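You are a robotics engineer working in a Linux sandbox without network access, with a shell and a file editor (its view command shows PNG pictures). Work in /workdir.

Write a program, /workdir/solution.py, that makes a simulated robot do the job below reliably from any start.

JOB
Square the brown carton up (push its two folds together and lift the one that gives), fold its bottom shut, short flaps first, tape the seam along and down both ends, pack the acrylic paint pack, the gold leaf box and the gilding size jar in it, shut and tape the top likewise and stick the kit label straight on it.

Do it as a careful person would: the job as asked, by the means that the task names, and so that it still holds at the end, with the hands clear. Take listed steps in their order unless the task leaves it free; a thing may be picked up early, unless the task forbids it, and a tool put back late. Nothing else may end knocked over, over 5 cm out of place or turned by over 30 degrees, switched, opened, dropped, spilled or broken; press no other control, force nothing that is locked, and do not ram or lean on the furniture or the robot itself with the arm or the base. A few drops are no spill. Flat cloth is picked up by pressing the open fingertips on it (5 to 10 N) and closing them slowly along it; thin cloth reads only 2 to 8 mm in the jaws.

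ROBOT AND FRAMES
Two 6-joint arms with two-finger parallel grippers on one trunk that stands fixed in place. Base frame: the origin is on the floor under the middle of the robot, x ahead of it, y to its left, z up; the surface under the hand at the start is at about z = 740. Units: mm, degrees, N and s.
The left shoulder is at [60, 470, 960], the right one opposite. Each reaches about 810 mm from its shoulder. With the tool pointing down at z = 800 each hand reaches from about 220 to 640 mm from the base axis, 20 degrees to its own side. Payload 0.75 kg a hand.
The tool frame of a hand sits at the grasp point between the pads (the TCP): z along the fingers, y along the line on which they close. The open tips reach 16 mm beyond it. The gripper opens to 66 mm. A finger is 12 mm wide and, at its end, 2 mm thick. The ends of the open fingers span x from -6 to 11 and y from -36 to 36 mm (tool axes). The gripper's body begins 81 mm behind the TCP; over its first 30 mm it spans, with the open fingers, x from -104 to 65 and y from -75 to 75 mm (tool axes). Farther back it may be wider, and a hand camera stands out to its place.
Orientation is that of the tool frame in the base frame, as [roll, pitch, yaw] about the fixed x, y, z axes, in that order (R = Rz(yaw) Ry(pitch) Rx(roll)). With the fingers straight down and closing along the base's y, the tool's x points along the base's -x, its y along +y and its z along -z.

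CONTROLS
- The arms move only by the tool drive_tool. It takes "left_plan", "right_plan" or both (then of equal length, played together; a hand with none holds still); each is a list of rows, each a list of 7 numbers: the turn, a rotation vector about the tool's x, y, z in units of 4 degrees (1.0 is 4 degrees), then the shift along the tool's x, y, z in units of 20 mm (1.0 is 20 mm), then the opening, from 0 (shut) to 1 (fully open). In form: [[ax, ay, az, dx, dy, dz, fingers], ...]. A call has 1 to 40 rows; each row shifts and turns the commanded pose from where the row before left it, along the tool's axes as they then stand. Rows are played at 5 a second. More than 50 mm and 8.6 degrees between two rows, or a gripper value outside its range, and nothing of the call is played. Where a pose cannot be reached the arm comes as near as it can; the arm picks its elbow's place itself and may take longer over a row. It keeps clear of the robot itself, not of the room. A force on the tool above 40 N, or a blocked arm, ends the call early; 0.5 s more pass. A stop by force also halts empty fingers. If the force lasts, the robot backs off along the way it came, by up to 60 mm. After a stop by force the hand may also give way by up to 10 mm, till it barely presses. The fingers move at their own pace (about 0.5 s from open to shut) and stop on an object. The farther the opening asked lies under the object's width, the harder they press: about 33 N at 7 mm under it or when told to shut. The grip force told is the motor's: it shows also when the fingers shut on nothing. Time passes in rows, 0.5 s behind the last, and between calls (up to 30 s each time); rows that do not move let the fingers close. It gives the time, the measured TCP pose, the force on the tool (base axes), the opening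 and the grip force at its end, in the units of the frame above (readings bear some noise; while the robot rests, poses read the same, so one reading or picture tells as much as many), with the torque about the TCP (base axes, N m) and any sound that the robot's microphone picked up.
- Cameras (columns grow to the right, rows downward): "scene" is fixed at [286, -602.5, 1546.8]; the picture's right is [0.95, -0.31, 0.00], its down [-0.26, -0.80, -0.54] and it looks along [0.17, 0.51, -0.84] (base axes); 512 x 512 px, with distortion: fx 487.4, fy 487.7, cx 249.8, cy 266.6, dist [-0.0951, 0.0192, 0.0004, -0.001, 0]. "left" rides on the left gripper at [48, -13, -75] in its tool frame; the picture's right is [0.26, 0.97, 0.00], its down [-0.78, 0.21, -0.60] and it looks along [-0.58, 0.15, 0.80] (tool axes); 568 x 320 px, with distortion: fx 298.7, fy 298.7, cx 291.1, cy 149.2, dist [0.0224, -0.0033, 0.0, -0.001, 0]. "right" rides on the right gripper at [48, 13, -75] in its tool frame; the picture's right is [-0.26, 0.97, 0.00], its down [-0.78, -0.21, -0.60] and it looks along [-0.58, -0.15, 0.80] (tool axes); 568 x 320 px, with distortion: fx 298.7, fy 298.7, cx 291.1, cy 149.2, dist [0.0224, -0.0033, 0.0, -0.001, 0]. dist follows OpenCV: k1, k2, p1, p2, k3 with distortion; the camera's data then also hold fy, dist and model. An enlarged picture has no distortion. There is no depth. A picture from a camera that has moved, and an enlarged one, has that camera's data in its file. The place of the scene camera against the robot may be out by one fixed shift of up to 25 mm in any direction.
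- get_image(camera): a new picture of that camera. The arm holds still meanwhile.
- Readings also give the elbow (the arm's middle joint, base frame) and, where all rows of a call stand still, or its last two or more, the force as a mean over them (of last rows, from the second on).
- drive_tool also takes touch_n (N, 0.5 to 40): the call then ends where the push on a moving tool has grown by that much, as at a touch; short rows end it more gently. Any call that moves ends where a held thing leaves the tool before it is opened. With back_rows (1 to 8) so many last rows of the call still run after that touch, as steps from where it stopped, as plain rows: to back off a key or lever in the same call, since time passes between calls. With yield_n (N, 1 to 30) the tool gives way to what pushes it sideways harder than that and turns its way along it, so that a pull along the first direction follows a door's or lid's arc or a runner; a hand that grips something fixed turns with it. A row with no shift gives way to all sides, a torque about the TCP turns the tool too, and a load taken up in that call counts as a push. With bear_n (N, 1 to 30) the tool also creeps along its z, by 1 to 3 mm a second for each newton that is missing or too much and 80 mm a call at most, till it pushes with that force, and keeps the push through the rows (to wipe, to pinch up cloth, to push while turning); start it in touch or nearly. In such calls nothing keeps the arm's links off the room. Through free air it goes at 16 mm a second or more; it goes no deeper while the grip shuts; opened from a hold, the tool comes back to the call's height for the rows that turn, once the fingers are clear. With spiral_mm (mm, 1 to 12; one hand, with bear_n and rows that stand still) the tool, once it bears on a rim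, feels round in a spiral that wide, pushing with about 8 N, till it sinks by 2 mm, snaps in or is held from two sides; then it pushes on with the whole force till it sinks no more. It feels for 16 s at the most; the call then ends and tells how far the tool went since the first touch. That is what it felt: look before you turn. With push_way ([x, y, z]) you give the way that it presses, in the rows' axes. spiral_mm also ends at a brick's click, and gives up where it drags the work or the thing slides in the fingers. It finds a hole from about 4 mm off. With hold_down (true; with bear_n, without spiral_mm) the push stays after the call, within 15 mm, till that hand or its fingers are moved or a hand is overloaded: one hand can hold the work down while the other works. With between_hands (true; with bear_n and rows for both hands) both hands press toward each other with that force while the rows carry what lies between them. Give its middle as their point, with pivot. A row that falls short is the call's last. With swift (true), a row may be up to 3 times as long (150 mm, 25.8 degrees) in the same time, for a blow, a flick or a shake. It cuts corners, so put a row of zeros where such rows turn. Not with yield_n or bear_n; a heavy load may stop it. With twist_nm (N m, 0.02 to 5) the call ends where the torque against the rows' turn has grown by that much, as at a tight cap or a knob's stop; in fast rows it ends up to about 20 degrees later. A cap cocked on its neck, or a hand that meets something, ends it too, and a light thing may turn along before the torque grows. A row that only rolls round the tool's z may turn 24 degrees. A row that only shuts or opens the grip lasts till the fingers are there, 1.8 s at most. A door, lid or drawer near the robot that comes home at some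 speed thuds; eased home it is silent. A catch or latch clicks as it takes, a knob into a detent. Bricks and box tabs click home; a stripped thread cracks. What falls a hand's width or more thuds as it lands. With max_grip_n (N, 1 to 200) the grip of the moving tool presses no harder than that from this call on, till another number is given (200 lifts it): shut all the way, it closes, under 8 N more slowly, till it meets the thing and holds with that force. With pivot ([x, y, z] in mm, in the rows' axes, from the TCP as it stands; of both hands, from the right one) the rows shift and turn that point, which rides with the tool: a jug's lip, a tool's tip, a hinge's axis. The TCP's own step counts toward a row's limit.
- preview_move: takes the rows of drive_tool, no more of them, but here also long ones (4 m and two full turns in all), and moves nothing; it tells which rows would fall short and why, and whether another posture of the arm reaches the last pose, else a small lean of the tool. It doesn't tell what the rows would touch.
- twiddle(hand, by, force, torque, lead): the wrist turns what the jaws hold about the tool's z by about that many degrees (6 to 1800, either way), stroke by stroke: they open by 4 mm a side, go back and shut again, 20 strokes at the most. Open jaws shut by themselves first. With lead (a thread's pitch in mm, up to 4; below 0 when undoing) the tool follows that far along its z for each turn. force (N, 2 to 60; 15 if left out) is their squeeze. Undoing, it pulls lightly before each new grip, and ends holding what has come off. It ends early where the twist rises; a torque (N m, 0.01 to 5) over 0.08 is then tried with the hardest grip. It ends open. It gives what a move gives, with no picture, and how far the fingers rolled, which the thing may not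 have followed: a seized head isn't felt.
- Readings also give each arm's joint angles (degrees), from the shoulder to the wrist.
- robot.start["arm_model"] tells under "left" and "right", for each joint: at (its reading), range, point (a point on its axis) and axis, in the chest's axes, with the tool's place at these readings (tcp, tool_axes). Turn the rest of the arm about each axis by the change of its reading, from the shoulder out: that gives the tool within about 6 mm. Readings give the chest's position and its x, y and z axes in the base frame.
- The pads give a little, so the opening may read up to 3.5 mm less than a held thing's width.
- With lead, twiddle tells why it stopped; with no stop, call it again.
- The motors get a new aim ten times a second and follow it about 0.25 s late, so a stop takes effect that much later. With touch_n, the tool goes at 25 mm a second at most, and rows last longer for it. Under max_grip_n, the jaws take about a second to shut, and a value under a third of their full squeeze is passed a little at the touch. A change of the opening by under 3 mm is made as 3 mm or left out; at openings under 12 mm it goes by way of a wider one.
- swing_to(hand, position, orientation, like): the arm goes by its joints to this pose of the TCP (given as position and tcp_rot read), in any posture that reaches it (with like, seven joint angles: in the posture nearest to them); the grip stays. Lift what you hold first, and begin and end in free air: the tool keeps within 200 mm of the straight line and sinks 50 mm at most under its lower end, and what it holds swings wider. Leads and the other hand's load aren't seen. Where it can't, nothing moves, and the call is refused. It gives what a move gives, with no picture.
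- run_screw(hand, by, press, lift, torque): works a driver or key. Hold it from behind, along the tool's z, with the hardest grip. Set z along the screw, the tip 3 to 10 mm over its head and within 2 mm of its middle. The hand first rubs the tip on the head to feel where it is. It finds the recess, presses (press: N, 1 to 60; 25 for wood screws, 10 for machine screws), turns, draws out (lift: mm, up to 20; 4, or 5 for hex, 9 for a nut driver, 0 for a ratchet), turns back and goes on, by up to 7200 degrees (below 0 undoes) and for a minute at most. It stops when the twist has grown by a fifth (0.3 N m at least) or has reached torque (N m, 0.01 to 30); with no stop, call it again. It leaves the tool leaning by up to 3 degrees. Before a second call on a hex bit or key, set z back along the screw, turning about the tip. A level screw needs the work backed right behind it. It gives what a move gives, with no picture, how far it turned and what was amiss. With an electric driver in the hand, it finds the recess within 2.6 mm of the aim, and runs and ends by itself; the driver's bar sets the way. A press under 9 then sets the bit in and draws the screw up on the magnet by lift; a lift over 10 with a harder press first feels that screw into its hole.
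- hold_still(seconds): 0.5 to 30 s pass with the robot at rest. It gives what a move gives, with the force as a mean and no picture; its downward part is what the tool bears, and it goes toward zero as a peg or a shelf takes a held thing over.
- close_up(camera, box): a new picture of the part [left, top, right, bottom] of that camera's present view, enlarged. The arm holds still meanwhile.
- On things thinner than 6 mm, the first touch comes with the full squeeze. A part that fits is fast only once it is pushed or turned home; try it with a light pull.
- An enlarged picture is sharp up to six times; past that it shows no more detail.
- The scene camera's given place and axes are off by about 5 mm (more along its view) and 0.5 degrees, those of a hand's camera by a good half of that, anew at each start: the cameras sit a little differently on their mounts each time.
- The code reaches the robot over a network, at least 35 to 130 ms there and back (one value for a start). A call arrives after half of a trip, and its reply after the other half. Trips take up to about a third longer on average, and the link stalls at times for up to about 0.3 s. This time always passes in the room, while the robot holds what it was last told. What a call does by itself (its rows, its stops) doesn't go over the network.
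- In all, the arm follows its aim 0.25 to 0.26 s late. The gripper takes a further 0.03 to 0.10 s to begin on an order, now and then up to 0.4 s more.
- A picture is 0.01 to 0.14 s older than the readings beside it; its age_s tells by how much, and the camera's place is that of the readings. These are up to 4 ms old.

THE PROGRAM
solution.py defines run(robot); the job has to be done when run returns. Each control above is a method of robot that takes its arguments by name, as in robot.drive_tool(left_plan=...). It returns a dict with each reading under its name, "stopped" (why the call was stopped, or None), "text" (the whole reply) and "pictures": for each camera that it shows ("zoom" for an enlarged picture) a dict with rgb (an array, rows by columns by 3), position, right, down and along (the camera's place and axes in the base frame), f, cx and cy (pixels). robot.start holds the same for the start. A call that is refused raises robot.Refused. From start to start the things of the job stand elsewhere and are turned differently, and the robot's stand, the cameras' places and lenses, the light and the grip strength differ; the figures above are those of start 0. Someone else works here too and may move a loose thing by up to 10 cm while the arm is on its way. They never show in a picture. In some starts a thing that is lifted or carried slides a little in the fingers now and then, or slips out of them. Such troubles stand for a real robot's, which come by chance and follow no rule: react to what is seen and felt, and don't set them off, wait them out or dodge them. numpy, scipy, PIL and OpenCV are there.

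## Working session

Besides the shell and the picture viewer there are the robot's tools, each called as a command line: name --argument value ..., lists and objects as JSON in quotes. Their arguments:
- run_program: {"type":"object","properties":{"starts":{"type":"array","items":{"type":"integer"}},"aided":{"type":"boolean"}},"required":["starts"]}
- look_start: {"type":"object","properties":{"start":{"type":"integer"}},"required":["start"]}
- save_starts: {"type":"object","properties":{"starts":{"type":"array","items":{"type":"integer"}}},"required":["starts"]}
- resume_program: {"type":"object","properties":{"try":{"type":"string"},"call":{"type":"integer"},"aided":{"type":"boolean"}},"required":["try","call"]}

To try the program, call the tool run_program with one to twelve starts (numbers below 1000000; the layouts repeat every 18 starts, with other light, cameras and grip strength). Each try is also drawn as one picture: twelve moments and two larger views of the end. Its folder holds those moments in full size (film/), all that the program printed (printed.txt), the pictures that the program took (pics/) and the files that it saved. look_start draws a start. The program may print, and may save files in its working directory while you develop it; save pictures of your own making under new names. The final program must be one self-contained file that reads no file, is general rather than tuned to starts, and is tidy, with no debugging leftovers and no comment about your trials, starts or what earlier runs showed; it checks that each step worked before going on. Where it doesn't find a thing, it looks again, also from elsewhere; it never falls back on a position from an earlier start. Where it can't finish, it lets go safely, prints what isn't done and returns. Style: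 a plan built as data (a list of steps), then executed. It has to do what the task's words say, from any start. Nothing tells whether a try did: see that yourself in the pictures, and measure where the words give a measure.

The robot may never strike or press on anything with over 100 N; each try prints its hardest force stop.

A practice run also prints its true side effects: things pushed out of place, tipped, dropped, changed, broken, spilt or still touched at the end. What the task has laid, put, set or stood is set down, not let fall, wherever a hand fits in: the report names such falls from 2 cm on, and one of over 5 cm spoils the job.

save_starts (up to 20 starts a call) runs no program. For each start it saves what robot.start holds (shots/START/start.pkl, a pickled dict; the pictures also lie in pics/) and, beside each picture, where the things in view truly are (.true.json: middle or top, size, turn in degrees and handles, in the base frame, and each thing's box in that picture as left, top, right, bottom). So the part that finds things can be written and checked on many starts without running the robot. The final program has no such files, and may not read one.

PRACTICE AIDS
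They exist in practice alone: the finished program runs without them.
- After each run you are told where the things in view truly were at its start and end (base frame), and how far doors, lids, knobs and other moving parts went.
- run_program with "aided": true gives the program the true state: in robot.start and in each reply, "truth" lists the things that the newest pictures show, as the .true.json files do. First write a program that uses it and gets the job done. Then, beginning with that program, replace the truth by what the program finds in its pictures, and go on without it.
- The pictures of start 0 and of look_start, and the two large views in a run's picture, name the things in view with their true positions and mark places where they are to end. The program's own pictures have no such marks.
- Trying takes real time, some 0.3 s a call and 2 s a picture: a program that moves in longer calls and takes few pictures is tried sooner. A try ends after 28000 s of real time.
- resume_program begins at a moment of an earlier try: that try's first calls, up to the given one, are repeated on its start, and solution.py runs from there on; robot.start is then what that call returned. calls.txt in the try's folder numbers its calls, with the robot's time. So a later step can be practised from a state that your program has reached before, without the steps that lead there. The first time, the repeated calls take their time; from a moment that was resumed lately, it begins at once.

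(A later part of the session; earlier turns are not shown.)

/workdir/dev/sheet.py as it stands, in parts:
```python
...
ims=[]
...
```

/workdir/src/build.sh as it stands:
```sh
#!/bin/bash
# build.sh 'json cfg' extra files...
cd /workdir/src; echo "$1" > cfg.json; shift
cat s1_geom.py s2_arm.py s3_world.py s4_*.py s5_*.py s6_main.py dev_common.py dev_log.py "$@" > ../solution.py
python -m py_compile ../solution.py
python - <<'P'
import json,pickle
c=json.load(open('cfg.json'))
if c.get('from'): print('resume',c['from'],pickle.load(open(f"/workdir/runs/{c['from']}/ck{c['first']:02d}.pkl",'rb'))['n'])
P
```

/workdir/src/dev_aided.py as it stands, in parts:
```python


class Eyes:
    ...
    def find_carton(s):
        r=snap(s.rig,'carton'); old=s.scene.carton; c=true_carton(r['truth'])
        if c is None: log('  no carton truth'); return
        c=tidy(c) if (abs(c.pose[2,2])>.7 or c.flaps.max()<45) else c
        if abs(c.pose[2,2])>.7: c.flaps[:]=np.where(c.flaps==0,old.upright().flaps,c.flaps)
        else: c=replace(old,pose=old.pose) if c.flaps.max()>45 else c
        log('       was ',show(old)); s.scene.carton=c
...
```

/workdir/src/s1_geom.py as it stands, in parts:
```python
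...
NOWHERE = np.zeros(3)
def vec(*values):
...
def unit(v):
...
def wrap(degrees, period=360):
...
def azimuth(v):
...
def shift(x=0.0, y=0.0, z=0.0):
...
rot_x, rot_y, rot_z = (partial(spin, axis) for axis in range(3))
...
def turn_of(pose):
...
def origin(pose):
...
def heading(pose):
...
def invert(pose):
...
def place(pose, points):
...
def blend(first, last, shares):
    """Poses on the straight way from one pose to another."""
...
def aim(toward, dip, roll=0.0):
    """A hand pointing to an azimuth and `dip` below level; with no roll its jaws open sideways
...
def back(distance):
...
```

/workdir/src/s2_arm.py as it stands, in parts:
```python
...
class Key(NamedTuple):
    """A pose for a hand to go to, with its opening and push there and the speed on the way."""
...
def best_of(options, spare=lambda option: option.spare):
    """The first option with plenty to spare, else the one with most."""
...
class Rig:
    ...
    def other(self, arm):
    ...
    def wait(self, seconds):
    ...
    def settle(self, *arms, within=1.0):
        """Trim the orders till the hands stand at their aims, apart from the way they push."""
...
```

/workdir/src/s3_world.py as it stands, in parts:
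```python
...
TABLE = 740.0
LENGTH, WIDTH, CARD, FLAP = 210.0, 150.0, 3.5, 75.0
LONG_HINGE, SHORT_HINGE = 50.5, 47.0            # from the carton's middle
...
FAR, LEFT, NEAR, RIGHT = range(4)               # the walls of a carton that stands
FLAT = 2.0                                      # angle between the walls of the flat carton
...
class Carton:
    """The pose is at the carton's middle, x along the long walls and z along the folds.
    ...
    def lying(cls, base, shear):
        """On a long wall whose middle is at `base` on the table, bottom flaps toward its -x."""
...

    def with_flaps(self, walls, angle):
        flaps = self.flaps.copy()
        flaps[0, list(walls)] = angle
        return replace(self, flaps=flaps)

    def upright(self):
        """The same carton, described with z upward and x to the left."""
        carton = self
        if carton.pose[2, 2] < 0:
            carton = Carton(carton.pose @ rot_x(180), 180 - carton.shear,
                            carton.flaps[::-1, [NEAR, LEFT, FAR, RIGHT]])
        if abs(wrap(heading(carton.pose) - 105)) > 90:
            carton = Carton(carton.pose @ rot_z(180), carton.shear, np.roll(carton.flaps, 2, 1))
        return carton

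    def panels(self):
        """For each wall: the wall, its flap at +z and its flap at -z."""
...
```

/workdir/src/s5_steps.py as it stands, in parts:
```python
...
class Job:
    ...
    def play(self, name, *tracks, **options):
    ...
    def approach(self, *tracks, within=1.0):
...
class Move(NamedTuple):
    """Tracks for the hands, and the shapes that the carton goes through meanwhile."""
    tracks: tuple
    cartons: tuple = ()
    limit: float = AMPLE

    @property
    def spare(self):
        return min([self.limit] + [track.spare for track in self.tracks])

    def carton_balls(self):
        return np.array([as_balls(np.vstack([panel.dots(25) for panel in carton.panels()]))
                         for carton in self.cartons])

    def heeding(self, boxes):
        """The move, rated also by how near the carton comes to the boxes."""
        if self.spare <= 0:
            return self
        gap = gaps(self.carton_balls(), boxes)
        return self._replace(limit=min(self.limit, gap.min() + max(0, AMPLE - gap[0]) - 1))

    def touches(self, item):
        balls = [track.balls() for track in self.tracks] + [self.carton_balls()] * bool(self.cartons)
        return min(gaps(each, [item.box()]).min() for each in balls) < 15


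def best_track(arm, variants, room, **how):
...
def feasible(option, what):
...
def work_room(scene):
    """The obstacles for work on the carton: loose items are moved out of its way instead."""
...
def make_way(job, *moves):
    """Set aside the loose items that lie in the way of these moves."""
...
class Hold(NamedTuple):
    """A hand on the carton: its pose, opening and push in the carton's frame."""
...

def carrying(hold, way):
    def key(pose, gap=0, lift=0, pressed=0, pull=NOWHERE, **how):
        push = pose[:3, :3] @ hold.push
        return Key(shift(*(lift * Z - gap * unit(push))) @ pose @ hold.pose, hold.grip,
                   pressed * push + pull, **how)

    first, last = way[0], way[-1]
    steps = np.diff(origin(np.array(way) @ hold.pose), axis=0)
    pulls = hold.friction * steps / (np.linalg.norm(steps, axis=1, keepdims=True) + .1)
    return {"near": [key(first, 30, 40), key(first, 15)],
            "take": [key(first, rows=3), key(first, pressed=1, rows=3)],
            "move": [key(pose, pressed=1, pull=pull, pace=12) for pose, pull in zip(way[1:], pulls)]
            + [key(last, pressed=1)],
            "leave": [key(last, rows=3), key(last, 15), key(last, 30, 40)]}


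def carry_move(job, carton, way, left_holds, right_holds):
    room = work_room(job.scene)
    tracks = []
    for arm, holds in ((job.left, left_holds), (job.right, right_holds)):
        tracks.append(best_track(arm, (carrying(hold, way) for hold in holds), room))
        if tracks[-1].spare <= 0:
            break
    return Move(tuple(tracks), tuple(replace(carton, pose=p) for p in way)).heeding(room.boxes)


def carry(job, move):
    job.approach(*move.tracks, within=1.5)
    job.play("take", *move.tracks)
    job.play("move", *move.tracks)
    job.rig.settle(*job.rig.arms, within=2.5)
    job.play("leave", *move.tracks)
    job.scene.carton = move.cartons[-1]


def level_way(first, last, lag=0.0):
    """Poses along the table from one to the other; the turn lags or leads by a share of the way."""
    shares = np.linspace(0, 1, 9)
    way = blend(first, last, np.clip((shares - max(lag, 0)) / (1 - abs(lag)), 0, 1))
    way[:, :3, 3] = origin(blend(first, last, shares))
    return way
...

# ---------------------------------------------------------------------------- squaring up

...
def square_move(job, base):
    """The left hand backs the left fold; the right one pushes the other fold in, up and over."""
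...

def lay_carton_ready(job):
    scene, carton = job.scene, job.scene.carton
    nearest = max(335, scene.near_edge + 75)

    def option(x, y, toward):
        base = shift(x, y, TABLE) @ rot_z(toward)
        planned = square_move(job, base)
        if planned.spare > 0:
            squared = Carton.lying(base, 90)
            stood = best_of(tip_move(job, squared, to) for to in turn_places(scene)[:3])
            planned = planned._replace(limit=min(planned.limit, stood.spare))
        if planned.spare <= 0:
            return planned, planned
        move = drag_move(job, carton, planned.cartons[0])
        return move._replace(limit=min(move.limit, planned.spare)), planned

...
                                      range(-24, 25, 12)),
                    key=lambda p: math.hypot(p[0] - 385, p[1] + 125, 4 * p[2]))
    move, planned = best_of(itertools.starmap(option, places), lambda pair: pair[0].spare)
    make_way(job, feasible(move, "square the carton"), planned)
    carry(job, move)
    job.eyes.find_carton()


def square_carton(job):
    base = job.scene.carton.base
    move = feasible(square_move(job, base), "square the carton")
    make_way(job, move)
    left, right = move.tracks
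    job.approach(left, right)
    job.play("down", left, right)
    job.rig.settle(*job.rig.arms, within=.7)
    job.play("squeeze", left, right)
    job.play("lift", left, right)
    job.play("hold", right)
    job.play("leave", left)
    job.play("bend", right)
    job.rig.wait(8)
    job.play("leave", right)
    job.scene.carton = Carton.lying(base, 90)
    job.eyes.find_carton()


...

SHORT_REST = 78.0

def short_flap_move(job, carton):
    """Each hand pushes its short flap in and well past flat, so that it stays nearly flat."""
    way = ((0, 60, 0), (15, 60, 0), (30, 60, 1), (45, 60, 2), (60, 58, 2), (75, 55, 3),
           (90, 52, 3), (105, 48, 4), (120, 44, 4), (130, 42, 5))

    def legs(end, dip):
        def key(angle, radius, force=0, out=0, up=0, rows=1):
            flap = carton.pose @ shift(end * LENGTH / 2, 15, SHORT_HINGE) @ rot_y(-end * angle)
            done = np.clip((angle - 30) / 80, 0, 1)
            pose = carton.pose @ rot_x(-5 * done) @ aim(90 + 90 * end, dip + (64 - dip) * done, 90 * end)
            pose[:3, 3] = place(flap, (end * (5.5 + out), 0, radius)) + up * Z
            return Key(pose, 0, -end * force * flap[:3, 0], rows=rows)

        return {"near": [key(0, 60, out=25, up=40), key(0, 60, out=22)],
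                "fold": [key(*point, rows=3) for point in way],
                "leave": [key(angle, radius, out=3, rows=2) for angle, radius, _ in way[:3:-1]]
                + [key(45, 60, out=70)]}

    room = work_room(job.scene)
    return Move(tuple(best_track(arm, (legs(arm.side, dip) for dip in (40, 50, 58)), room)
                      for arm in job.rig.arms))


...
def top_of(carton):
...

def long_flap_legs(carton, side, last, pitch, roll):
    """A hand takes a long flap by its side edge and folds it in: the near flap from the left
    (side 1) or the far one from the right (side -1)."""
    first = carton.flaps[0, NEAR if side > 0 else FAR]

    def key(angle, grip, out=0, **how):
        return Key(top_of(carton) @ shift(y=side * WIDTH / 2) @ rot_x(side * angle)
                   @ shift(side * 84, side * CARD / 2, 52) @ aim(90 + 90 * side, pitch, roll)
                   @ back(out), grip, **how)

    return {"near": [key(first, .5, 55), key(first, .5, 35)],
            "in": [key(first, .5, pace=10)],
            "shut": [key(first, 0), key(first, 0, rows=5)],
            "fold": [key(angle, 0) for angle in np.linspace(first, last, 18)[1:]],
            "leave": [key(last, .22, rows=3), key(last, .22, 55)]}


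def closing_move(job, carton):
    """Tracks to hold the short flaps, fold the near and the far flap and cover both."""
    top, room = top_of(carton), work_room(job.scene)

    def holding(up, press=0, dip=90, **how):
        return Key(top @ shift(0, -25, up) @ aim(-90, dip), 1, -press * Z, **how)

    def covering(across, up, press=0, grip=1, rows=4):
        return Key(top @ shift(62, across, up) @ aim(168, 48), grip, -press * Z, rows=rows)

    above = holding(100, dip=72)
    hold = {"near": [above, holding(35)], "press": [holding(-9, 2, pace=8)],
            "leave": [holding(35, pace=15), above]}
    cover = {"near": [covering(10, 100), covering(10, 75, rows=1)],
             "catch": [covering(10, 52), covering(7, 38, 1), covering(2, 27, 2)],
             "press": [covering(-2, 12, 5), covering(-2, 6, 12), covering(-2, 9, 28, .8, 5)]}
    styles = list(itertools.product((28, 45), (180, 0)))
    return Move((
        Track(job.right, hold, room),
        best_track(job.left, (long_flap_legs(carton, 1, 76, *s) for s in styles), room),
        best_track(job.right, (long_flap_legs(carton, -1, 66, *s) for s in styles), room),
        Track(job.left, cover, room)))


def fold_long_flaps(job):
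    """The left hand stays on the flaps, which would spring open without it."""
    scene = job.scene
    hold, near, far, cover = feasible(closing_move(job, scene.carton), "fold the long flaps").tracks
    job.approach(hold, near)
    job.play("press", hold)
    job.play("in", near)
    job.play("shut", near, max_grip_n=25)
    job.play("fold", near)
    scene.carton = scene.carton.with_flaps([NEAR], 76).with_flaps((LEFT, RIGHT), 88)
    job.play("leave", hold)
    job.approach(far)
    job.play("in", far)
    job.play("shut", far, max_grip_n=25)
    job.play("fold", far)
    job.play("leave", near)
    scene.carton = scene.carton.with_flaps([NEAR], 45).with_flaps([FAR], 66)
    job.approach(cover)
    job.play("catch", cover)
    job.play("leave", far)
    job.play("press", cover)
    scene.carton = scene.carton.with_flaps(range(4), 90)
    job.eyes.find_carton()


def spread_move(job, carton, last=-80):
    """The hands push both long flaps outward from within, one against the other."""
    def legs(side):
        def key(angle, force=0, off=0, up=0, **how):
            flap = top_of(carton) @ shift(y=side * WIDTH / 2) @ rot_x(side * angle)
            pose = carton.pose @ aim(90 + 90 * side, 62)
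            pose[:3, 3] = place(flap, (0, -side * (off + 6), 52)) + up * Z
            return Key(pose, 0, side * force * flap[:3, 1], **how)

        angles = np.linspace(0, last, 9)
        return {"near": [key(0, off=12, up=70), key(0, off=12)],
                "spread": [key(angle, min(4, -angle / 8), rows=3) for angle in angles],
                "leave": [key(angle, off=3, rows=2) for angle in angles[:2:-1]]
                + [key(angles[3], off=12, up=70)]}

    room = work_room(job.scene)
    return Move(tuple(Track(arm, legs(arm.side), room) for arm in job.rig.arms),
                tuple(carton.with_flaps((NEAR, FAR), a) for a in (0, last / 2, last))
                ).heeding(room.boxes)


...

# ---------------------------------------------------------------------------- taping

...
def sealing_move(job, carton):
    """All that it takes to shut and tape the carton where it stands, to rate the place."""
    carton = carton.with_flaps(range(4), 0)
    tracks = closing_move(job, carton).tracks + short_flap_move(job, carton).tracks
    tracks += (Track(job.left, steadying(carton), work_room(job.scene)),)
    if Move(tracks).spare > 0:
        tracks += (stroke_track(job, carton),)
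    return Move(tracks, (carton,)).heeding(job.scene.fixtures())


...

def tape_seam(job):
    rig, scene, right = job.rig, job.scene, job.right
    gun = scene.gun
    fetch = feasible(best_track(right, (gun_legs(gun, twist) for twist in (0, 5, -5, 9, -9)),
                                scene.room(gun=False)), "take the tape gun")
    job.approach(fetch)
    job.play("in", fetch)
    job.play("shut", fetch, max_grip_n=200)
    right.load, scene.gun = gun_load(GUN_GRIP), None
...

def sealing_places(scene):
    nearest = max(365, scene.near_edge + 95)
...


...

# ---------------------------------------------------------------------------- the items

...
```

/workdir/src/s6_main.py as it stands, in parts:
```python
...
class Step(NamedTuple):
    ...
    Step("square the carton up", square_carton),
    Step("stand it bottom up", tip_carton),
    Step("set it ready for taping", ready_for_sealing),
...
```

```bash
cd /workdir/src; export OMP_NUM_THREADS=1 OPENBLAS_NUM_THREADS=1; python - <<'E'
s=open('s5_steps.py').read()
old=s[s.index('def carrying(hold, way)'):s.index('# ---------------------------------------------------------------------------- squaring up')]
new='''def carrying(hold, way):
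    """A hand that takes the carton along by pressing on it."""
    def key(pose, gap=0, lift=0, pressed=0, pull=NOWHERE, **how):
        push = pose[:3, :3] @ hold.push
        return Key(shift(*(lift * Z - gap * unit(push))) @ pose @ hold.pose, hold.grip,
                   pressed * push + pull, **how)

    first, last = way[0], way[-1]
    steps = np.diff(origin(np.array(way) @ hold.pose), axis=0)
    pulls = hold.friction * steps / (np.linalg.norm(steps, axis=1, keepdims=True) + .1)
    return {"near": [key(first, 30, 40), key(first, 15)],
            "take": [key(first, rows=3), key(first, pressed=1, rows=3)],
            "move": [key(pose, pressed=1, pull=pull, pace=12) for pose, pull in zip(way[1:], pulls)]
            + [key(last, pressed=1)],
            "leave": [key(last, rows=3), key(last, 15), key(last, 30, 40)]}


def towing(hold, way):
    """A hand that takes the carton along by a flap."""
    first, last = way[0] @ hold.pose, way[-1] @ hold.pose
    return {"near": [Key(first @ back(55), hold.grip), Key(first @ back(35), hold.grip)],
            "take": [Key(first, hold.grip, pace=10), Key(first, 0), Key(first, 0, rows=5)],
            "move": [Key(pose @ hold.pose, 0, pace=12) for pose in way[1:]],
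            "leave": [Key(last, hold.grip, rows=3), Key(last @ back(55), hold.grip)]}


def carry_move(job, carton, way, left_holds, right_holds, legs=carrying):
    room = work_room(job.scene)
    move = Move((), tuple(replace(carton, pose=pose) for pose in way)).heeding(room.boxes)
    for arm, holds in ((job.left, left_holds), (job.right, right_holds)):
        if move.spare > 0:
            track = best_track(arm, (legs(hold, way) for hold in holds), room)
            move = move._replace(tracks=move.tracks + (track,))
    return move


def carry(job, move):
    job.approach(*move.tracks, within=1.5)
    job.play("take", *move.tracks, max_grip_n=25)
    job.play("move", *move.tracks)
    job.rig.settle(*job.rig.arms, within=2.5)
    job.play("leave", *move.tracks)
    job.scene.carton = move.cartons[-1].upright()


def level_way(first, last, lag=0.0):
    """Poses along the table from one to the other; the turn lags or leads by a share of the way."""
    shares = np.linspace(0, 1, 9)
    way = blend(first, last, np.clip((shares - max(lag, 0)) / (1 - abs(lag)), 0, 1))
    way[:, :3, 3] = origin(blend(first, last, shares))
    return way


def drag_move(job, carton, goal):
    """Both hands press on the flat carton and take it along."""
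    def holds(side, spots):
        return [Hold(invert(carton.pose) @ carton.base @ shift(x, y, 14) @ aim(-side * toward, dip),
                     0, -8 * Y, 4)
                for dip, toward in ((58, 70), (50, 50), (50, 90)) for x, y in spots]

    return best_of(
        carry_move(job, carton, level_way(carton.pose, goal.pose, lag),
                   holds(1, ((-20, 50), (-90, 50), (-90, -30))),
                   holds(-1, ((-20, -190), (-90, -190))))
        for lag in (0, .4, -.4))


def tow_move(job, carton, goal):
    """Each hand takes a long flap of the open carton and draws it along the table."""
    def holds(side):
        own = replace(carton, pose=np.eye(4))
        return [Hold(flap_grip(own, side, carton.flaps[0, NEAR if side > 0 else FAR], *style), .5,
                     NOWHERE) for style in FLAP_STYLES]

    return best_of(carry_move(job, carton, level_way(carton.pose, goal.pose, lag),
                              holds(1), holds(-1), towing) for lag in (0, .4, -.4))


def lift_move(job, carton, goal):
    """Both hands squeeze the short walls, lift the carton and set it down as the goal has it."""
    start, end = carton.pose, goal.pose
    swivel = wrap(heading(end) - heading(start))
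    tip = turn_of(invert(rot_z(swivel) @ start) @ end)[0]
    shares = np.linspace(0, 1, 9)
    poses = rot_z(shares * swivel) @ start @ rot_x(shares * tip)
    poses[:, :3, 3] = origin(blend(start, end, np.minimum(2 * shares, 1)))
    poses[:, 2, 3] = TABLE + 180 if abs(tip) > 45 else start[2, 3] + 20
    ups = [pose[2, :3].round() for pose in (start, end)]
    spot = np.clip(ups[0] + ups[1], -1, 1) * (0, 24, 28)
    left = math.copysign(1, start[1, 0])

    def holds(end):
        level = shift(*(spot + end * (LENGTH / 2 + 6) * X)) @ aim(90 + 90 * end, 0)
        return [Hold(level @ rot_z(roll), .72, -end * 8 * X) for roll in (0, 180)]

    return carry_move(job, carton, [start, *poses, end], holds(left), holds(-left))


def relocate(job, mover, goals, work, what):
    """Bring the carton to the first of the goals that leaves room for `work`."""
    def option(goal):
        planned = work(job, goal.upright())
        if planned.spare <= 0:
            return planned, planned
        move = mover(job, job.scene.carton, goal)
        return move._replace(limit=min(move.limit, planned.spare)), planned

    move, planned = best_of(map(option, goals), lambda pair: pair[0].spare)
    make_way(job, feasible(move, what), planned)
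    carry(job, move)
    job.eyes.find_carton()


def turning_places(scene):
    nearest = max(355, scene.near_edge + 85)
    return [(x, y, 90) for x in (nearest, nearest + 25) for y in (-100, -60, -140, -20, -180)]


def sealing_places(scene):
    nearest = max(365, scene.near_edge + 95)
    return [(x, y, toward) for toward in (124, 120, 128, 116) for x in (nearest, nearest + 20)
            for y in (-130, -160, -100, -190)]


def packing_places(scene):
    nearest = max(345, scene.near_edge + 70)
    return [(x, y, 90) for x in (nearest, nearest + 20) for y in (10, -20, 40, -50)]


def tip_move(job, carton, places):
    return best_of(lift_move(job, carton, carton.tipped().moved_to(*p)) for p in places)


def tip_carton(job, places, work):
    """Give the carton a quarter turn, its top going away from the robot."""
    tipped = job.scene.carton.tipped()
    relocate(job, lift_move, [tipped.moved_to(*p) for p in places(job.scene)], work,
             "turn the carton")


def standing_move(job, carton):
    return tip_move(job, carton, packing_places(job.scene)[:3])


'''
s=s.replace(old,new)
old=s[s.index('def lay_carton_ready'):s.index('def square_carton')]
new='''def lay_carton_ready(job):
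    def work(job, carton):
        planned = square_move(job, carton.base)
        if planned.spare <= 0:
            return planned
        stood = tip_move(job, Carton.lying(carton.base, 90), sealing_places(job.scene)[:2])
        return planned._replace(limit=min(planned.limit, stood.spare))

    nearest = max(335, job.scene.near_edge + 75)
    places = sorted(itertools.product(nearest + vec(0, 20, 40, 60), range(-260, -19, 20),
                                      range(-24, 25, 12)),
                    key=lambda p: math.hypot(p[0] - 385, p[1] + 125, 4 * p[2]))
    relocate(job, drag_move, [Carton.lying(shift(x, y, TABLE) @ rot_z(a), FLAT) for x, y, a in places],
             work, "square the carton")


'''
s=s.replace(old,new)
old=s[s.index('def sealing_places(scene):\n    nearest = max(365, scene.near_edge + 95)',s.index('def tape_seam')):s.index('# ---------------------------------------------------------------------------- the items')]
s=s.replace(old,'''def tow_to_sealing(job):
    carton = job.scene.carton
    relocate(job, tow_move, [carton.moved_to(*p) for p in sealing_places(job.scene)], sealing_move,
             "shut and tape the carton")


''')
old=s[s.index('def long_flap_legs'):s.index('    return {"near": [key(first, .5, 55)')]
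new='''FLAP_STYLES = list(itertools.product((28, 45), (180, 0)))


def flap_grip(carton, side, angle, pitch, roll):
    """The hand on a long flap's side edge: on the near flap from the left (side 1) or on the far
    one from the right (side -1)."""
    return (top_of(carton) @ shift(y=side * WIDTH / 2) @ rot_x(side * angle)
            @ shift(side * 84, side * CARD / 2, 52) @ aim(90 + 90 * side, pitch, roll))


def long_flap_legs(carton, side, last, *style):
    first = carton.flaps[0, NEAR if side > 0 else FAR]

    def key(angle, grip, out=0, **how):
        return Key(flap_grip(carton, side, angle, *style) @ back(out), grip, **how)

'''
s=s.replace(old,new).replace("    styles = list(itertools.product((28, 45), (180, 0)))\n","").replace("for s in styles","for s in FLAP_STYLES")
# short flaps from any start angle
s=s.replace('''    way = ((0, 60, 0), (15, 60, 0),''','''    way = ((15, 60, 0),''')
s=s.replace('''    def legs(end, dip):
        def key(angle, radius, force=0, out=0, up=0, rows=1):''','''    def legs(end, dip):
        first = min(carton.flaps[0, LEFT if end > 0 else RIGHT], 0)

        def key(angle, radius, force=0, out=0, up=0, rows=1):''')
s=s.replace('''        return {"near": [key(0, 60, out=25, up=40), key(0, 60, out=22)],
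                "fold": [key(*point, rows=3) for point in way],''','''        return {"near": [key(first, 60, out=25 - first, up=40), key(first, 60, out=22)],
                "fold": [key(*point, rows=3) for point in ((first, 60), (first / 2, 60), *way)],''')
old=s[s.index('def spread_move'):s.index('# ---------------------------------------------------------------------------- taping')]
new='''SPREAD, SPREAD_REST = -62.0, -35.0


def spread_move(job, carton, walls):
    """The hands push two opposite flaps outward from within, one against the other."""
    angles = np.linspace(0, SPREAD, 8)

    def legs(side, wall, dip, roll):
        def key(angle, force=0, off=0, up=0, **how):
            flap = carton.with_flaps([wall], angle).panels()[3 * wall + 1].pose
            pose = carton.pose @ aim(90 + 90 * side, dip, roll)
            pose[:3, 3] = place(flap, (0, CARD / 2 + 6 + off, 15)) + up * Z
            return Key(pose, 0, -force * flap[:3, 1], **how)

        return {"near": [key(0, off=14, up=70), key(0, off=14)],
                "spread": [key(angle, min(4, -angle / 8), rows=3) for angle in angles],
                "leave": [key(angle, off=3, rows=2) for angle in angles[:2:-1]]
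                + [key(angles[3], off=12, up=70)]}

    room = work_room(job.scene)
    styles = ((62, 0), (62, 180)) if NEAR in walls else ((78, 90), (78, -90))
    return Move(tuple(best_track(arm, (legs(arm.side, wall, *style) for style in styles), room)
                      for arm, wall in zip(job.rig.arms, walls)),
                tuple(carton.with_flaps(walls, angle) for angle in angles[::2])).heeding(room.boxes)


def spread_flaps(job, walls):
    move = feasible(spread_move(job, job.scene.carton, walls), "spread the flaps")
    job.approach(*move.tracks)
    job.play("spread", *move.tracks)
    job.rig.wait(5)
    job.play("leave", *move.tracks)
    job.scene.carton = job.scene.carton.with_flaps(walls, SPREAD_REST)
    job.eyes.find_carton()


def packing_move(job, carton):
    moves = [spread_move(job, carton, walls) for walls in ((NEAR, FAR), (LEFT, RIGHT))]
    return Move(sum((m.tracks for m in moves), ()), (carton.with_flaps(range(4), SPREAD),),
                min(m.limit for m in moves))


'''
s=s.replace(old,new)
s=s.replace('''    carton = carton.with_flaps(range(4), 0)
    tracks = closing_move''','''    tracks = closing_move''')
s=s.replace('''        if self.spare <= 0:
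            return self
        gap = gaps''','''        if self.spare <= 0:
            return self
        gap = gaps''')
open('s5_steps.py','w').write(s)

s=open('s3_world.py').read()
old=s[s.index('    @property\n    def height'):s.index('    def with_flaps')]
new='''    @property
    def stands(self):
        return abs(self.pose[2, 2]) > .7

    def moved_to(self, x, y, toward):
        """The carton on the table at that place, its left end pointing toward that azimuth."""
        height = WIDTH / 2 + CARD
        if self.stands:
            height = LONG_HINGE + (CARD if self.upright().flaps[1].min() > 45 else FLAP)
        turned = rot_z(wrap(toward - heading(self.pose), 180))[:3, :3] @ self.pose[:3, :3]
        pose = shift(x, y, TABLE + height)
        pose[:3, :3] = turned
        return replace(self, pose=pose)

    def tipped(self):
        return replace(self, pose=self.pose @ rot_x(math.copysign(90, self.pose[1, 0])))

'''
s=s.replace(old,new)
s=s.replace('''        """The same carton, described with z upward and x to the left."""
        carton = self
''','''        """The same carton; if it stands, described with z upward and x to the left."""
        carton = self
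        if not carton.stands:
            return carton
''')
open('s3_world.py','w').write(s)
s=open('s6_main.py').read()
old=s[s.index('    Step("stand it bottom up"'):s.index(']\n\n\ndef run')]
new='''    Step("stand it bottom up", partial(tip_carton, places=sealing_places, work=sealing_move)),
    Step("fold the short bottom flaps", fold_short_flaps),
    Step("fold the long bottom flaps", fold_long_flaps),
    Step("tape the bottom", tape_seam),
    Step("lay it on its side", partial(tip_carton, places=turning_places, work=standing_move)),
    Step("stand it top up", partial(tip_carton, places=packing_places, work=packing_move)),
    Step("spread the long flaps", partial(spread_flaps, walls=(NEAR, FAR))),
    Step("spread the short flaps", partial(spread_flaps, walls=(LEFT, RIGHT))),
    Step("draw it over for taping", tow_to_sealing),
    Step("fold the short top flaps", fold_short_flaps),
    Step("fold the long top flaps", fold_long_flaps),
    Step("tape the top", tape_seam),
'''
s=s.replace(old,new); open('s6_main.py','w').write(s)
E
python dry.py 13 -v | cut -c1-260
```

```text
find the things                0.0s ly [ 410.  -200.   746.1] x [   0. -100.    0.] z [-100.   -0.    0.] sh 2 fl [0. 0.] []
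lay the flat carton ready      15.2s ly [ 375.  -235.   746.1] x [   0. -100.    0.] z [-100.   -0.    0.] sh 2 fl [0. 0.] ['square the carton: 10', 'pick up the gold leaf box: 12', 'set the gold leaf box aside: 12']
square the carton up           0.2s ly [ 375.  -160.   818.5] x [   0. -100.    0.] z [-100.   -0.    0.] sh 90 fl [0. 0.] ['square the carton: 11']
stand it bottom up             2.6s up [ 365.  -100.   865.5] az 120.0 tilt 0 sh 90 fl [0. 0. 0. 0.] [0. 0. 0. 0.] ['turn the carton: 12']
fold the short bottom flaps    0.1s up [ 365.  -100.   865.5] az 120.0 tilt 0 sh 90 fl [ 0. 78.  0. 78.] [0. 0. 0. 0.] ['fold the short flaps: 12']
fold the long bottom flaps     0.2s up [ 365.  -100.   865.5] az 120.0 tilt 0 sh 90 fl [90. 90. 90. 90.] [0. 0. 0. 0.] ['fold the long flaps: 12']
tape the bottom                0.9s up [ 365.  -100.   865.5] az 120.0 tilt 0 sh 90 fl [90. 90. 90. 90.] [0. 0. 0. 0.] ['take the tape gun: 12', 'tape the seam: 12', 'hold the carton: 12', 'lift the hand: 12']
lay it on its side             2.3s ly [355.  -20.  818.5] x [ -0. 100.  -0.] z [100.   0.   0.] sh 90 fl [90.  0.] ['turn the carton: 10', 'pick up the acrylic paint pack: 12', 'set the acrylic paint pack aside: 12', 'pick up the gold leaf box: 12', 'set the 
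stand it top up                0.4s up [345.  10. 794.] az 90.0 tilt 0 sh 90 fl [0. 0. 0. 0.] [90. 90. 90. 90.] ['turn the carton: 12']
spread the long flaps          0.2s up [345.  10. 794.] az 90.0 tilt 0 sh 90 fl [-35.   0. -35.   0.] [90. 90. 90. 90.] ['spread the flaps: 12']
spread the short flaps         0.1s up [345.  10. 794.] az 90.0 tilt 0 sh 90 fl [-35. -35. -35. -35.] [90. 90. 90. 90.] ['spread the flaps: 12']
13 FAIL draw it over for taping no room or reach to shut and tape the carton ['shut and tape the carton: -inf r:reach']
```

```bash
cd /workdir/src; export OMP_NUM_THREADS=1 OPENBLAS_NUM_THREADS=1; python - <<'E'
s=open('s5_steps.py').read()
old=s[s.index('def towing(hold, way)'):s.index('def carry(job, move)')]
new='''def carry_move(job, carton, way, left_ways, right_ways):
    """The best of each hand's ways to take the carton through the poses of `way`."""
    room = work_room(job.scene)
    move = Move((), tuple(replace(carton, pose=pose) for pose in way)).heeding(room.boxes)
    for arm, variants in ((job.left, left_ways), (job.right, right_ways)):
        if move.spare > 0:
            move = move._replace(tracks=move.tracks + (best_track(arm, variants, room),))
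    return move


'''
s=s.replace(old,new)
old=s[s.index('def drag_move'):s.index('def lift_move')]
new='''def drag_move(job, carton, goal):
    """Both hands press on the flat carton and take it along."""
    def ways(side, spots, way):
        for (dip, toward), (x, y) in itertools.product(((58, 70), (50, 50), (50, 90)), spots):
            hand = invert(carton.pose) @ carton.base @ shift(x, y, 14) @ aim(-side * toward, dip)
            yield carrying(Hold(hand, 0, -8 * Y, 4), way)

    return best_of(carry_move(job, carton, way, ways(1, ((-20, 50), (-90, 50), (-90, -30)), way),
                              ways(-1, ((-20, -190), (-90, -190)), way))
                   for way in level_ways(carton.pose, goal.pose))


def tow_move(job, carton, goal):
    """Each hand sets a long flap of the open carton upright and draws it along the table."""
    def legs(side, style, way):
        wall = NEAR if side > 0 else FAR
        first, last = carton.flaps[0, wall], goal.flaps[0, wall]

        def key(pose, angle, grip=0, out=0, **how):
            return Key(flap_grip(pose, side, angle, *style) @ back(out), grip, **how)

        start, end = way[0], way[-1]
        bends = np.r_[np.linspace(first, last + (last - first) * .8, 8), last]
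        return {"near": [key(start, first, .6, 55), key(start, first, .6, 35)],
                "take": [key(start, first, .6, pace=10), key(start, first), key(start, first, rows=5)],
                "move": [key(start, angle, rows=3) for angle in bends]
                + [key(pose, last, pace=12) for pose in way[1:]],
                "leave": [key(end, last, .5, rows=3), key(end, last, .5, 55)]}

    return best_of(carry_move(job, goal, way, *([legs(side, style, way) for style in FLAP_STYLES]
                                                for side in (1, -1)))
                   for way in level_ways(carton.pose, goal.pose))


'''
s=s.replace(old,new)
old=s[s.index('def level_way('):s.index('def drag_move')]
new='''def level_ways(first, last):
    """Ways along the table from one pose to the other, turning all along, late or early."""
    shares = np.linspace(0, 1, 9)
    for turned in (shares, (shares - .4) / .6, shares / .6):
        way = blend(first, last, turned.clip(0, 1))
        way[:, :3, 3] = origin(blend(first, last, shares))
        yield way


'''
s=s.replace(old,new)
s=s.replace('''    def holds(end):
        level = shift(*(spot + end * (LENGTH / 2 + 6) * X)) @ aim(90 + 90 * end, 0)
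        return [Hold(level @ rot_z(roll), .72, -end * 8 * X) for roll in (0, 180)]

    return carry_move(job, carton, [start, *poses, end], holds(left), holds(-left))''','''    way = [start, *poses, end]

    def ways(side):
        level = shift(*(spot + side * (LENGTH / 2 + 6) * X)) @ aim(90 + 90 * side, 0)
        return [carrying(Hold(level @ rot_z(roll), .72, -side * 8 * X), way) for roll in (0, 180)]

    return carry_move(job, carton, way, ways(left), ways(-left))''').replace("left = math.copysign(1, start[1, 0])\n\n    way","left = math.copysign(1, start[1, 0])\n    way")
s=s.replace('def flap_grip(carton, side','def flap_grip(pose, side').replace("return (top_of(carton) @ shift(y=side * WIDTH / 2) @ rot_x(side * angle)\n            @ shift(side * 84","return (pose @ shift(0, side * WIDTH / 2, LONG_HINGE) @ rot_x(side * angle)\n            @ shift(side * 84").replace("flap_grip(carton, side, angle, *style)","flap_grip(carton.pose, side, angle, *style)")
s=s.replace('''    carton = job.scene.carton
    relocate(job, tow_move,''','''    carton = job.scene.carton.with_flaps((NEAR, FAR), -8)
    relocate(job, tow_move,''')
open('s5_steps.py','w').write(s)
E
python dry.py 13 -v | cut -c1-260 | tail -n 5;  ./build.sh '{"start":13,"from":"050_start13","first":3,"snap":["cut"]}' dev_aided.py
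```

```text
draw it over for taping        0.5s up [ 365. -130.  794.] az 124.0 tilt 0 sh 90 fl [ -8. -35.  -8. -35.] [90. 90. 90. 90.] ['shut and tape the carton: 12']
fold the short top flaps       0.1s up [ 365. -130.  794.] az 124.0 tilt 0 sh 90 fl [-8. 78. -8. 78.] [90. 90. 90. 90.] ['fold the short flaps: 12']
fold the long top flaps        0.2s up [ 365. -130.  794.] az 124.0 tilt 0 sh 90 fl [90. 90. 90. 90.] [90. 90. 90. 90.] ['fold the long flaps: 12']
tape the top                   0.7s up [ 365. -130.  794.] az 124.0 tilt 0 sh 90 fl [90. 90. 90. 90.] [90. 90. 90. 90.] ['take the tape gun: 12', 'tape the seam: 12', 'hold the carton: 12', 'lift the hand: 12']
13 ok 23s sim 645s arms 19 (tape the bottom) [(375, -160, -90)] []
resume 050_start13 46
```

```bash
cd /workdir/src; sed -i 's/else: c=replace(old,pose=old.pose) if c.flaps.max()>45 else c/else: c=old.moved_to(*origin(c.pose)[:2],heading(c.pose)) if c.flaps.max()>45 else c/' dev_aided.py; sed -i "s/c.flaps\[:\]=np.where(c.flaps==0,old.upright().flaps,c.flaps)/c.flaps[:]=np.where(c.flaps==0,old.upright().flaps,c.flaps); c=c.moved_to(*origin(c.pose)[:2],heading(c.pose))/" dev_aided.py; ./build.sh '{"start":13,"from":"050_start13","first":3,"snap":["cut"]}' dev_aided.py
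```

```text
resume 050_start13 46
```

resume_program --try "050_start13" --call 46 --aided true

```text
start 13: the program ran to its end; ended at 292 s after 58 calls; force stops 0; side effects: kit carton back bottom is still touched; kit carton front bottom is still touched; kit gun is still touched; picture: runs/053_start13/film.png
truly, at the start (base frame, mm): brown carton middle [410.0, -125.0, 742.0], turned -90.0 degrees; acrylic paint pack middle [320.0, 199.0, 754.0], turned 149.0 degrees; brown carton inside top [365.0, -125.0, 818.0], turned -90.0 degrees; gold leaf box middle [301.0, 39.0, 756.0], turned 50.0 degrees; gilding size jar middle [423.0, 211.0, 760.0], turned 166.0 degrees; kit label middle [505.0, 90.0, 815.0], turned -90.0 degrees; brown carton left bottom flap middle [325.0, -95.0, 748.0], turned to 0.0 degrees (shut 90.0, open 0.0); brown carton front bottom flap middle [321.0, -125.0, 742.0], turned to 0.0 degrees (shut 90.0, open 0.0); brown carton left wall middle [410.0, -95.0, 748.0], turned to 2.0 degrees (shut 90.0, open 0.0); brown carton back bottom flap middle [321.0, -275.0, 751.0], turned to 0.0 degrees (shut 90.0, open 0.0); brown carton back wall middle [410.0, -275.0, 751.0], turned to 178.0 degrees (shut 90.0, open 0.0); brown carton right bottom flap middle [325.0, -305.0, 744.0], turned to -0.0 degrees (shut 90.0, open 0.0); brown carton left top flap middle [495.0, -95.0, 748.0], turned to 0.0 degrees (shut 90.0, open 0.0); label feeder middle [531.0, 90.0, 777.0], turned -90.0 degrees; brown carton front top flap middle [499.0, -125.0, 742.0], turned to 0.0 degrees (shut 90.0, open 0.0); brown carton right wall middle [410.0, -305.0, 744.0], turned to 2.0 degrees (shut 90.0, open 0.0)
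truly, at the end (base frame, mm): brown carton middle [307.0, -124.0, 867.0], turned -66.0 degrees; acrylic paint pack middle [320.0, 199.0, 754.0], turned 149.0 degrees; brown carton inside top [377.0, -93.0, 912.0], turned -66.0 degrees; gold leaf box middle [305.0, 366.0, 756.0], turned 0.0 degrees; gilding size jar middle [423.0, 211.0, 760.0], turned 166.0 degrees; kit label middle [505.0, 90.0, 815.0], turned -90.0 degrees; brown carton front bottom flap middle [342.0, -109.0, 919.0], turned to 88.1 degrees (shut 90.0, open 0.0); red tape gun middle [426.0, -513.0, 858.0], turned 10.0 degrees; brown carton left wall middle [336.0, 2.0, 866.0], turned to 88.0 degrees (shut 90.0, open 0.0); brown carton back bottom flap middle [415.0, -82.0, 918.0], turned to 90.3 degrees (shut 90.0, open 0.0); brown carton right bottom flap middle [407.0, -158.0, 914.0], turned to 90.0 degrees (shut 90.0, open 0.0); brown carton back wall middle [450.0, -67.0, 867.0], turned to 92.0 degrees (shut 90.0, open 0.0); brown carton left top flap middle [336.0, 2.0, 781.0], turned to -0.0 degrees (shut 90.0, open 0.0); brown carton front top flap middle [306.0, -126.0, 778.0], turned to -2.7 degrees (shut 90.0, open 0.0); brown carton right wall middle [422.0, -193.0, 868.0], turned to 88.0 degrees (shut 90.0, open 0.0); brown carton right top flap middle [422.0, -194.0, 783.0], turned to 0.0 degrees (shut 90.0, open 0.0)
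truly, parts that move: brown carton left bottom flap turns from 90 (shut) to 0 (open) degrees: 0 at the start, 0 to 118 on the way, 90 at the end; brown carton front bottom flap turns from 90 (shut) to 0 (open) degrees: 0 at the start, 0 to 88.1 on the way, 88.1 at the end; brown carton left wall turns from 90 (shut) to 0 (open) degrees: 2 at the start, 2 to 134.9 on the way, 88 at the end; brown carton back bottom flap turns from 90 (shut) to 0 (open) degrees: 0 at the start, 0 to 90.3 on the way, 90.3 at the end; brown carton back wall turns from 90 (shut) to 0 (open) degrees: 178 at the start, 45.1 to 178 on the way, 92 at the end; brown carton right bottom flap turns from 90 (shut) to 0 (open) degrees: -0 at the start, -0 to 127.2 on the way, 90 at the end; brown carton left top flap turns from 90 (shut) to 0 (open) degrees: 0 at the start, 0 to 0 on the way, -0 at the end; brown carton front top flap turns from 90 (shut) to 0 (open) degrees: 0 at the start, -2.7 to 4.3 on the way, -2.7 at the end
```

```bash
cd /workdir; cat runs/053_start13/log.txt | grep -v "was " | cut -c1-140
```

```text
== 3 stand it bottom up (call 46, t 0)
    52 take     l [343 -42 842] e[ 0.3 -0.1 -0.1] r0.5 F[-5 14  5] w46.0 | r [ 333 -264  842] e[-1.2 -0.2 -0. ] r0.3 F[  4 -10  -7] w48.4
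    53 move     l [330  10 895] e[0.2 1.9 1.3] r0.6 F[-7 16  8] w46.0 | r [ 441 -184  899] e[0.2 0.5 5.4] r0.3 F[-5 -9  7] w48.4
       true up [ 367.8 -100.5  866.4] az 119.8 tilt 0 sh 90 fl [ 0. -0.  0.  0.] [ 0.  0.  0. -0.]
== 4 fold the short bottom flaps (call 58, t 150)
    67 fold     l [322 -49 897] e[ 1.4 -1.6  7.5] r1.1 F[  6 -12   2] w0.0 | r [ 389 -166  890] e[-0.5  2.1  0.1] r0.4 F[0 4 5] w0.0
       true up [ 370.1 -103.5  866.1] az 119.2 tilt 0 sh 90 fl [ 0. 71.  0. 77.] [ 0.  0.  1. -0.]
== 5 fold the long bottom flaps (call 70, t 210)
    76 press    r [392 -89 909] e[0.3 2.1 1.9] r0.5 F[0 1 4] w64.0
    79 fold     l [307 -43 931] e[-0.5 -0.6  1.2] r0.8 F[-6  6  4] w2.4
    89 fold     r [ 441 -164  951] e[ 5.5 -1.  11.9] r1.5 F[ 3  2 12] w5.7
    94 catch    l [335 -56 955] e[-3.1 -5.6 12.2] r1.6 F[-1 -1 12] w63.6
    96 press    l [333 -52 927] e[-8.6 -4.   2.4] r1.0 F[ 2 -5 12] w53.9
       true up [378.7 -96.5 865.8] az 113.8 tilt 0 sh 88 fl [90. 90. 87. 90.] [ 0. -0. -3.  0.]
== 6 tape the bottom (call 97, t 277)
   103 lift     r [ 395 -537  835] e[-0.7  2.5 -1.8] r0.5 F[  0   1 -11] w21.8
Traceback (most recent call last):
  File "solution.py", line 1640, in run
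    log(f'== {i} {step.name} (call {NCALL[0]}, t {LAST.get("time",0):.0f})'); step.do(job); save_state(job,f'ck{i+1:02d}.pkl')
                                                                              ~~~~~~~^^^^^
  File "solution.py", line 1387, in tape_seam
    stroke = feasible(stroke_track(job, scene.carton), "tape the seam")
  File "solution.py", line 815, in feasible
    raise Trouble(f"no room or reach to {what}")
<run_path>.Trouble: no room or reach to tape the seam

       true up [378.7 -95.7 866.1] az 113.8 tilt 0 sh 88 fl [90. 90. 88. 90.] [ 0. -0. -3.  0.]
```

```bash
cd /workdir/src; sed -i 's/job.play("shut", near, max_grip_n=25)/job.play("shut", near, max_grip_n=FLAP_GRIP)/; s/job.play("shut", far, max_grip_n=25)/job.play("shut", far, max_grip_n=FLAP_GRIP)/; s/job.play("take", \*move.tracks, max_grip_n=25)/job.play("take", *move.tracks, max_grip_n=FLAP_GRIP)/; s/^SHORT_REST = 78.0/SHORT_REST = 76.0\nFLAP_GRIP = 200/' s5_steps.py; ./build.sh '{"start":13,"from":"053_start13","first":5,"upto":6,"snap":["press","shut","fold","leave","catch"],"mute":["near","in"],"zoom":[120,130,400,410]}' dev_aided.py
```

```text
resume 053_start13 70
```

resume_program --try "053_start13" --call 70 --aided true

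```text
start 13: the program ran to its end; ended at 273 s after 33 calls; force stops 0; side effects: kit carton back bottom is still touched; kit carton front bottom is still touched; picture: runs/054_start13/film.png
truly, at the start (base frame, mm): brown carton middle [410.0, -125.0, 742.0], turned -90.0 degrees; acrylic paint pack middle [320.0, 199.0, 754.0], turned 149.0 degrees; brown carton inside top [365.0, -125.0, 818.0], turned -90.0 degrees; gold leaf box middle [301.0, 39.0, 756.0], turned 50.0 degrees; gilding size jar middle [423.0, 211.0, 760.0], turned 166.0 degrees; kit label middle [505.0, 90.0, 815.0], turned -90.0 degrees; brown carton left bottom flap middle [325.0, -95.0, 748.0], turned to 0.0 degrees (shut 90.0, open 0.0); brown carton front bottom flap middle [321.0, -125.0, 742.0], turned to 0.0 degrees (shut 90.0, open 0.0); brown carton left wall middle [410.0, -95.0, 748.0], turned to 2.0 degrees (shut 90.0, open 0.0); brown carton back bottom flap middle [321.0, -275.0, 751.0], turned to 0.0 degrees (shut 90.0, open 0.0); brown carton back wall middle [410.0, -275.0, 751.0], turned to 178.0 degrees (shut 90.0, open 0.0); brown carton right bottom flap middle [325.0, -305.0, 744.0], turned to -0.0 degrees (shut 90.0, open 0.0); brown carton left top flap middle [495.0, -95.0, 748.0], turned to 0.0 degrees (shut 90.0, open 0.0); label feeder middle [531.0, 90.0, 777.0], turned -90.0 degrees; brown carton front top flap middle [499.0, -125.0, 742.0], turned to 0.0 degrees (shut 90.0, open 0.0); brown carton right wall middle [410.0, -305.0, 744.0], turned to 2.0 degrees (shut 90.0, open 0.0)
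truly, at the end (base frame, mm): brown carton middle [307.0, -131.0, 867.0], turned -64.0 degrees; acrylic paint pack middle [320.0, 199.0, 754.0], turned 149.0 degrees; brown carton inside top [376.0, -97.0, 912.0], turned -64.0 degrees; gold leaf box middle [305.0, 366.0, 756.0], turned 0.0 degrees; kit label middle [505.0, 90.0, 815.0], turned -90.0 degrees; brown carton left bottom flap middle [346.0, -38.0, 913.0], turned to 90.0 degrees (shut 90.0, open 0.0); brown carton front bottom flap middle [341.0, -114.0, 919.0], turned to 88.6 degrees (shut 90.0, open 0.0); brown carton left wall middle [331.0, -3.0, 866.0], turned to 88.1 degrees (shut 90.0, open 0.0); brown carton right bottom flap middle [408.0, -160.0, 915.0], turned to 90.0 degrees (shut 90.0, open 0.0); brown carton back bottom flap middle [413.0, -84.0, 918.0], turned to 90.3 degrees (shut 90.0, open 0.0); brown carton right wall middle [424.0, -196.0, 868.0], turned to 88.1 degrees (shut 90.0, open 0.0); brown carton back wall middle [447.0, -68.0, 867.0], turned to 91.9 degrees (shut 90.0, open 0.0); brown carton left top flap middle [331.0, -4.0, 781.0], turned to -0.0 degrees (shut 90.0, open 0.0); brown carton right top flap middle [424.0, -196.0, 783.0], turned to 0.0 degrees (shut 90.0, open 0.0); brown carton front top flap middle [305.0, -132.0, 779.0], turned to -3.2 degrees (shut 90.0, open 0.0); brown carton back top flap middle [445.0, -70.0, 779.0], turned to 4.1 degrees (shut 90.0, open 0.0)
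truly, parts that move: brown carton left bottom flap turns from 90 (shut) to 0 (open) degrees: 0 at the start, 0 to 118 on the way, 90 at the end; brown carton front bottom flap turns from 90 (shut) to 0 (open) degrees: 0 at the start, 0 to 88.6 on the way, 88.6 at the end; brown carton left wall turns from 90 (shut) to 0 (open) degrees: 2 at the start, 2 to 91.3 on the way, 88.1 at the end; brown carton back bottom flap turns from 90 (shut) to 0 (open) degrees: 0 at the start, 0 to 90.3 on the way, 90.3 at the end; brown carton back wall turns from 90 (shut) to 0 (open) degrees: 178 at the start, 88.7 to 178 on the way, 91.9 at the end; brown carton right bottom flap turns from 90 (shut) to 0 (open) degrees: -0 at the start, -0 to 127.2 on the way, 90 at the end; brown carton left top flap turns from 90 (shut) to 0 (open) degrees: 0 at the start, 0 to 0 on the way, -0 at the end; brown carton front top flap turns from 90 (shut) to 0 (open) degrees: 0 at the start, -3.2 to 1 on the way, -3.2 at the end
```

```bash
cd /workdir; cat runs/054_start13/log.txt | grep -v "was " | cut -c1-110; python dev/sheet.py a 4 400 $(ls runs/054_start13/snap*.jpg | sed -n '1p;3p;4p;6p;7p;8p;9p;10p')
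```

```text
== 5 fold the long bottom flaps (call 70, t 0)
    76 press    r [393 -90 909] e[0.8 1.7 1.6] r0.5 F[0 2 5] w64.2
       true up [ 370.7 -104.5  866. ] az 119.1 tilt 0 sh 90 fl [ 0. 98.  0. 94.] [ 1.  0.  1. -0.]
    79 shut     l [263 -68 968] e[ 1.  -0.3  0.4] r0.3 F[-2 10  0] w2.2
       true up [ 371.4 -104.5  866. ] az 119.0 tilt 0 sh 90 fl [ 0. 99.  1. 94.] [ 1.  0.  1. -0.]
    81 fold     l [306 -43 932] e[-1.2 -0.2  1.3] r0.8 F[-7  6  5] w2.4
       true up [ 371.2 -104.5  865.8] az 118.1 tilt 0 sh 90 fl [  0. 100.  74.  94.] [-0.  0.  1. -0.]
    83 leave    r [ 395  -92 1016] e[ 2.8 -0.7 -0.3] r0.3 F[8 9 3] w64.2
       true up [ 371.5 -104.7  866.1] az 118.2 tilt 0 sh 90 fl [ 0. 89. 74. 89.] [-0.  0.  1. -0.]
    88 shut     r [ 478 -140  968] e[ 0.4 -0.6  0.5] r0.2 F[11  3  0] w2.4
       true up [ 372.3 -105.1  866.7] az 118.1 tilt 0 sh 90 fl [ 0. 89. 74. 89.] [-0.  0.  1. -0.]
    90 fold     r [ 440 -166  942] e[ 4.  -2.5  3.5] r0.9 F[3 2 5] w2.6
       true up [ 371.7 -107.5  866.5] az 117.9 tilt 0 sh 89 fl [62. 89. 75. 88.] [ 0.  0.  1. -0.]
    92 leave    l [324  11 940] e[2.3 0.7 0.1] r0.2 F[ 7 -6 -5] w14.5
       true up [ 373.  -105.3  866. ] az 116.1 tilt 0 sh 88 fl [64. 88. 43. 89.] [ 0.  0.  0. -0.]
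    97 catch    l [332 -56 954] e[-6.  -5.9 10.9] r1.7 F[-2 -2 10] w65.6
       true up [ 372.3 -105.3  865.7] az 116.2 tilt 0 sh 88 fl [65. 88. 50. 89.] [ 0.  0.  0. -0.]
    99 leave    r [ 438 -217  951] e[-0.5  0.   1.3] r0.2 F[ 7  2 -5] w14.7
       true up [ 373.3 -105.   865.7] az 116.3 tilt 0 sh 88 fl [66. 88. 51. 89.] [ 0.  0.  0. -0.]
   101 press    l [333 -52 927] e[-9.1 -3.3  1.9] r1.3 F[ 0 -6 12] w54.1
       true up [377.2 -99.4 866.4] az 115.9 tilt 1 sh 88 fl [90. 90. 89. 90.] [ 4. -0. -3.  0.]
       true up [377.2 -99.4 866.4] az 115.9 tilt 1 sh 88 fl [90. 90. 89. 90.] [ 4. -0. -3.  0.]
end 103
```

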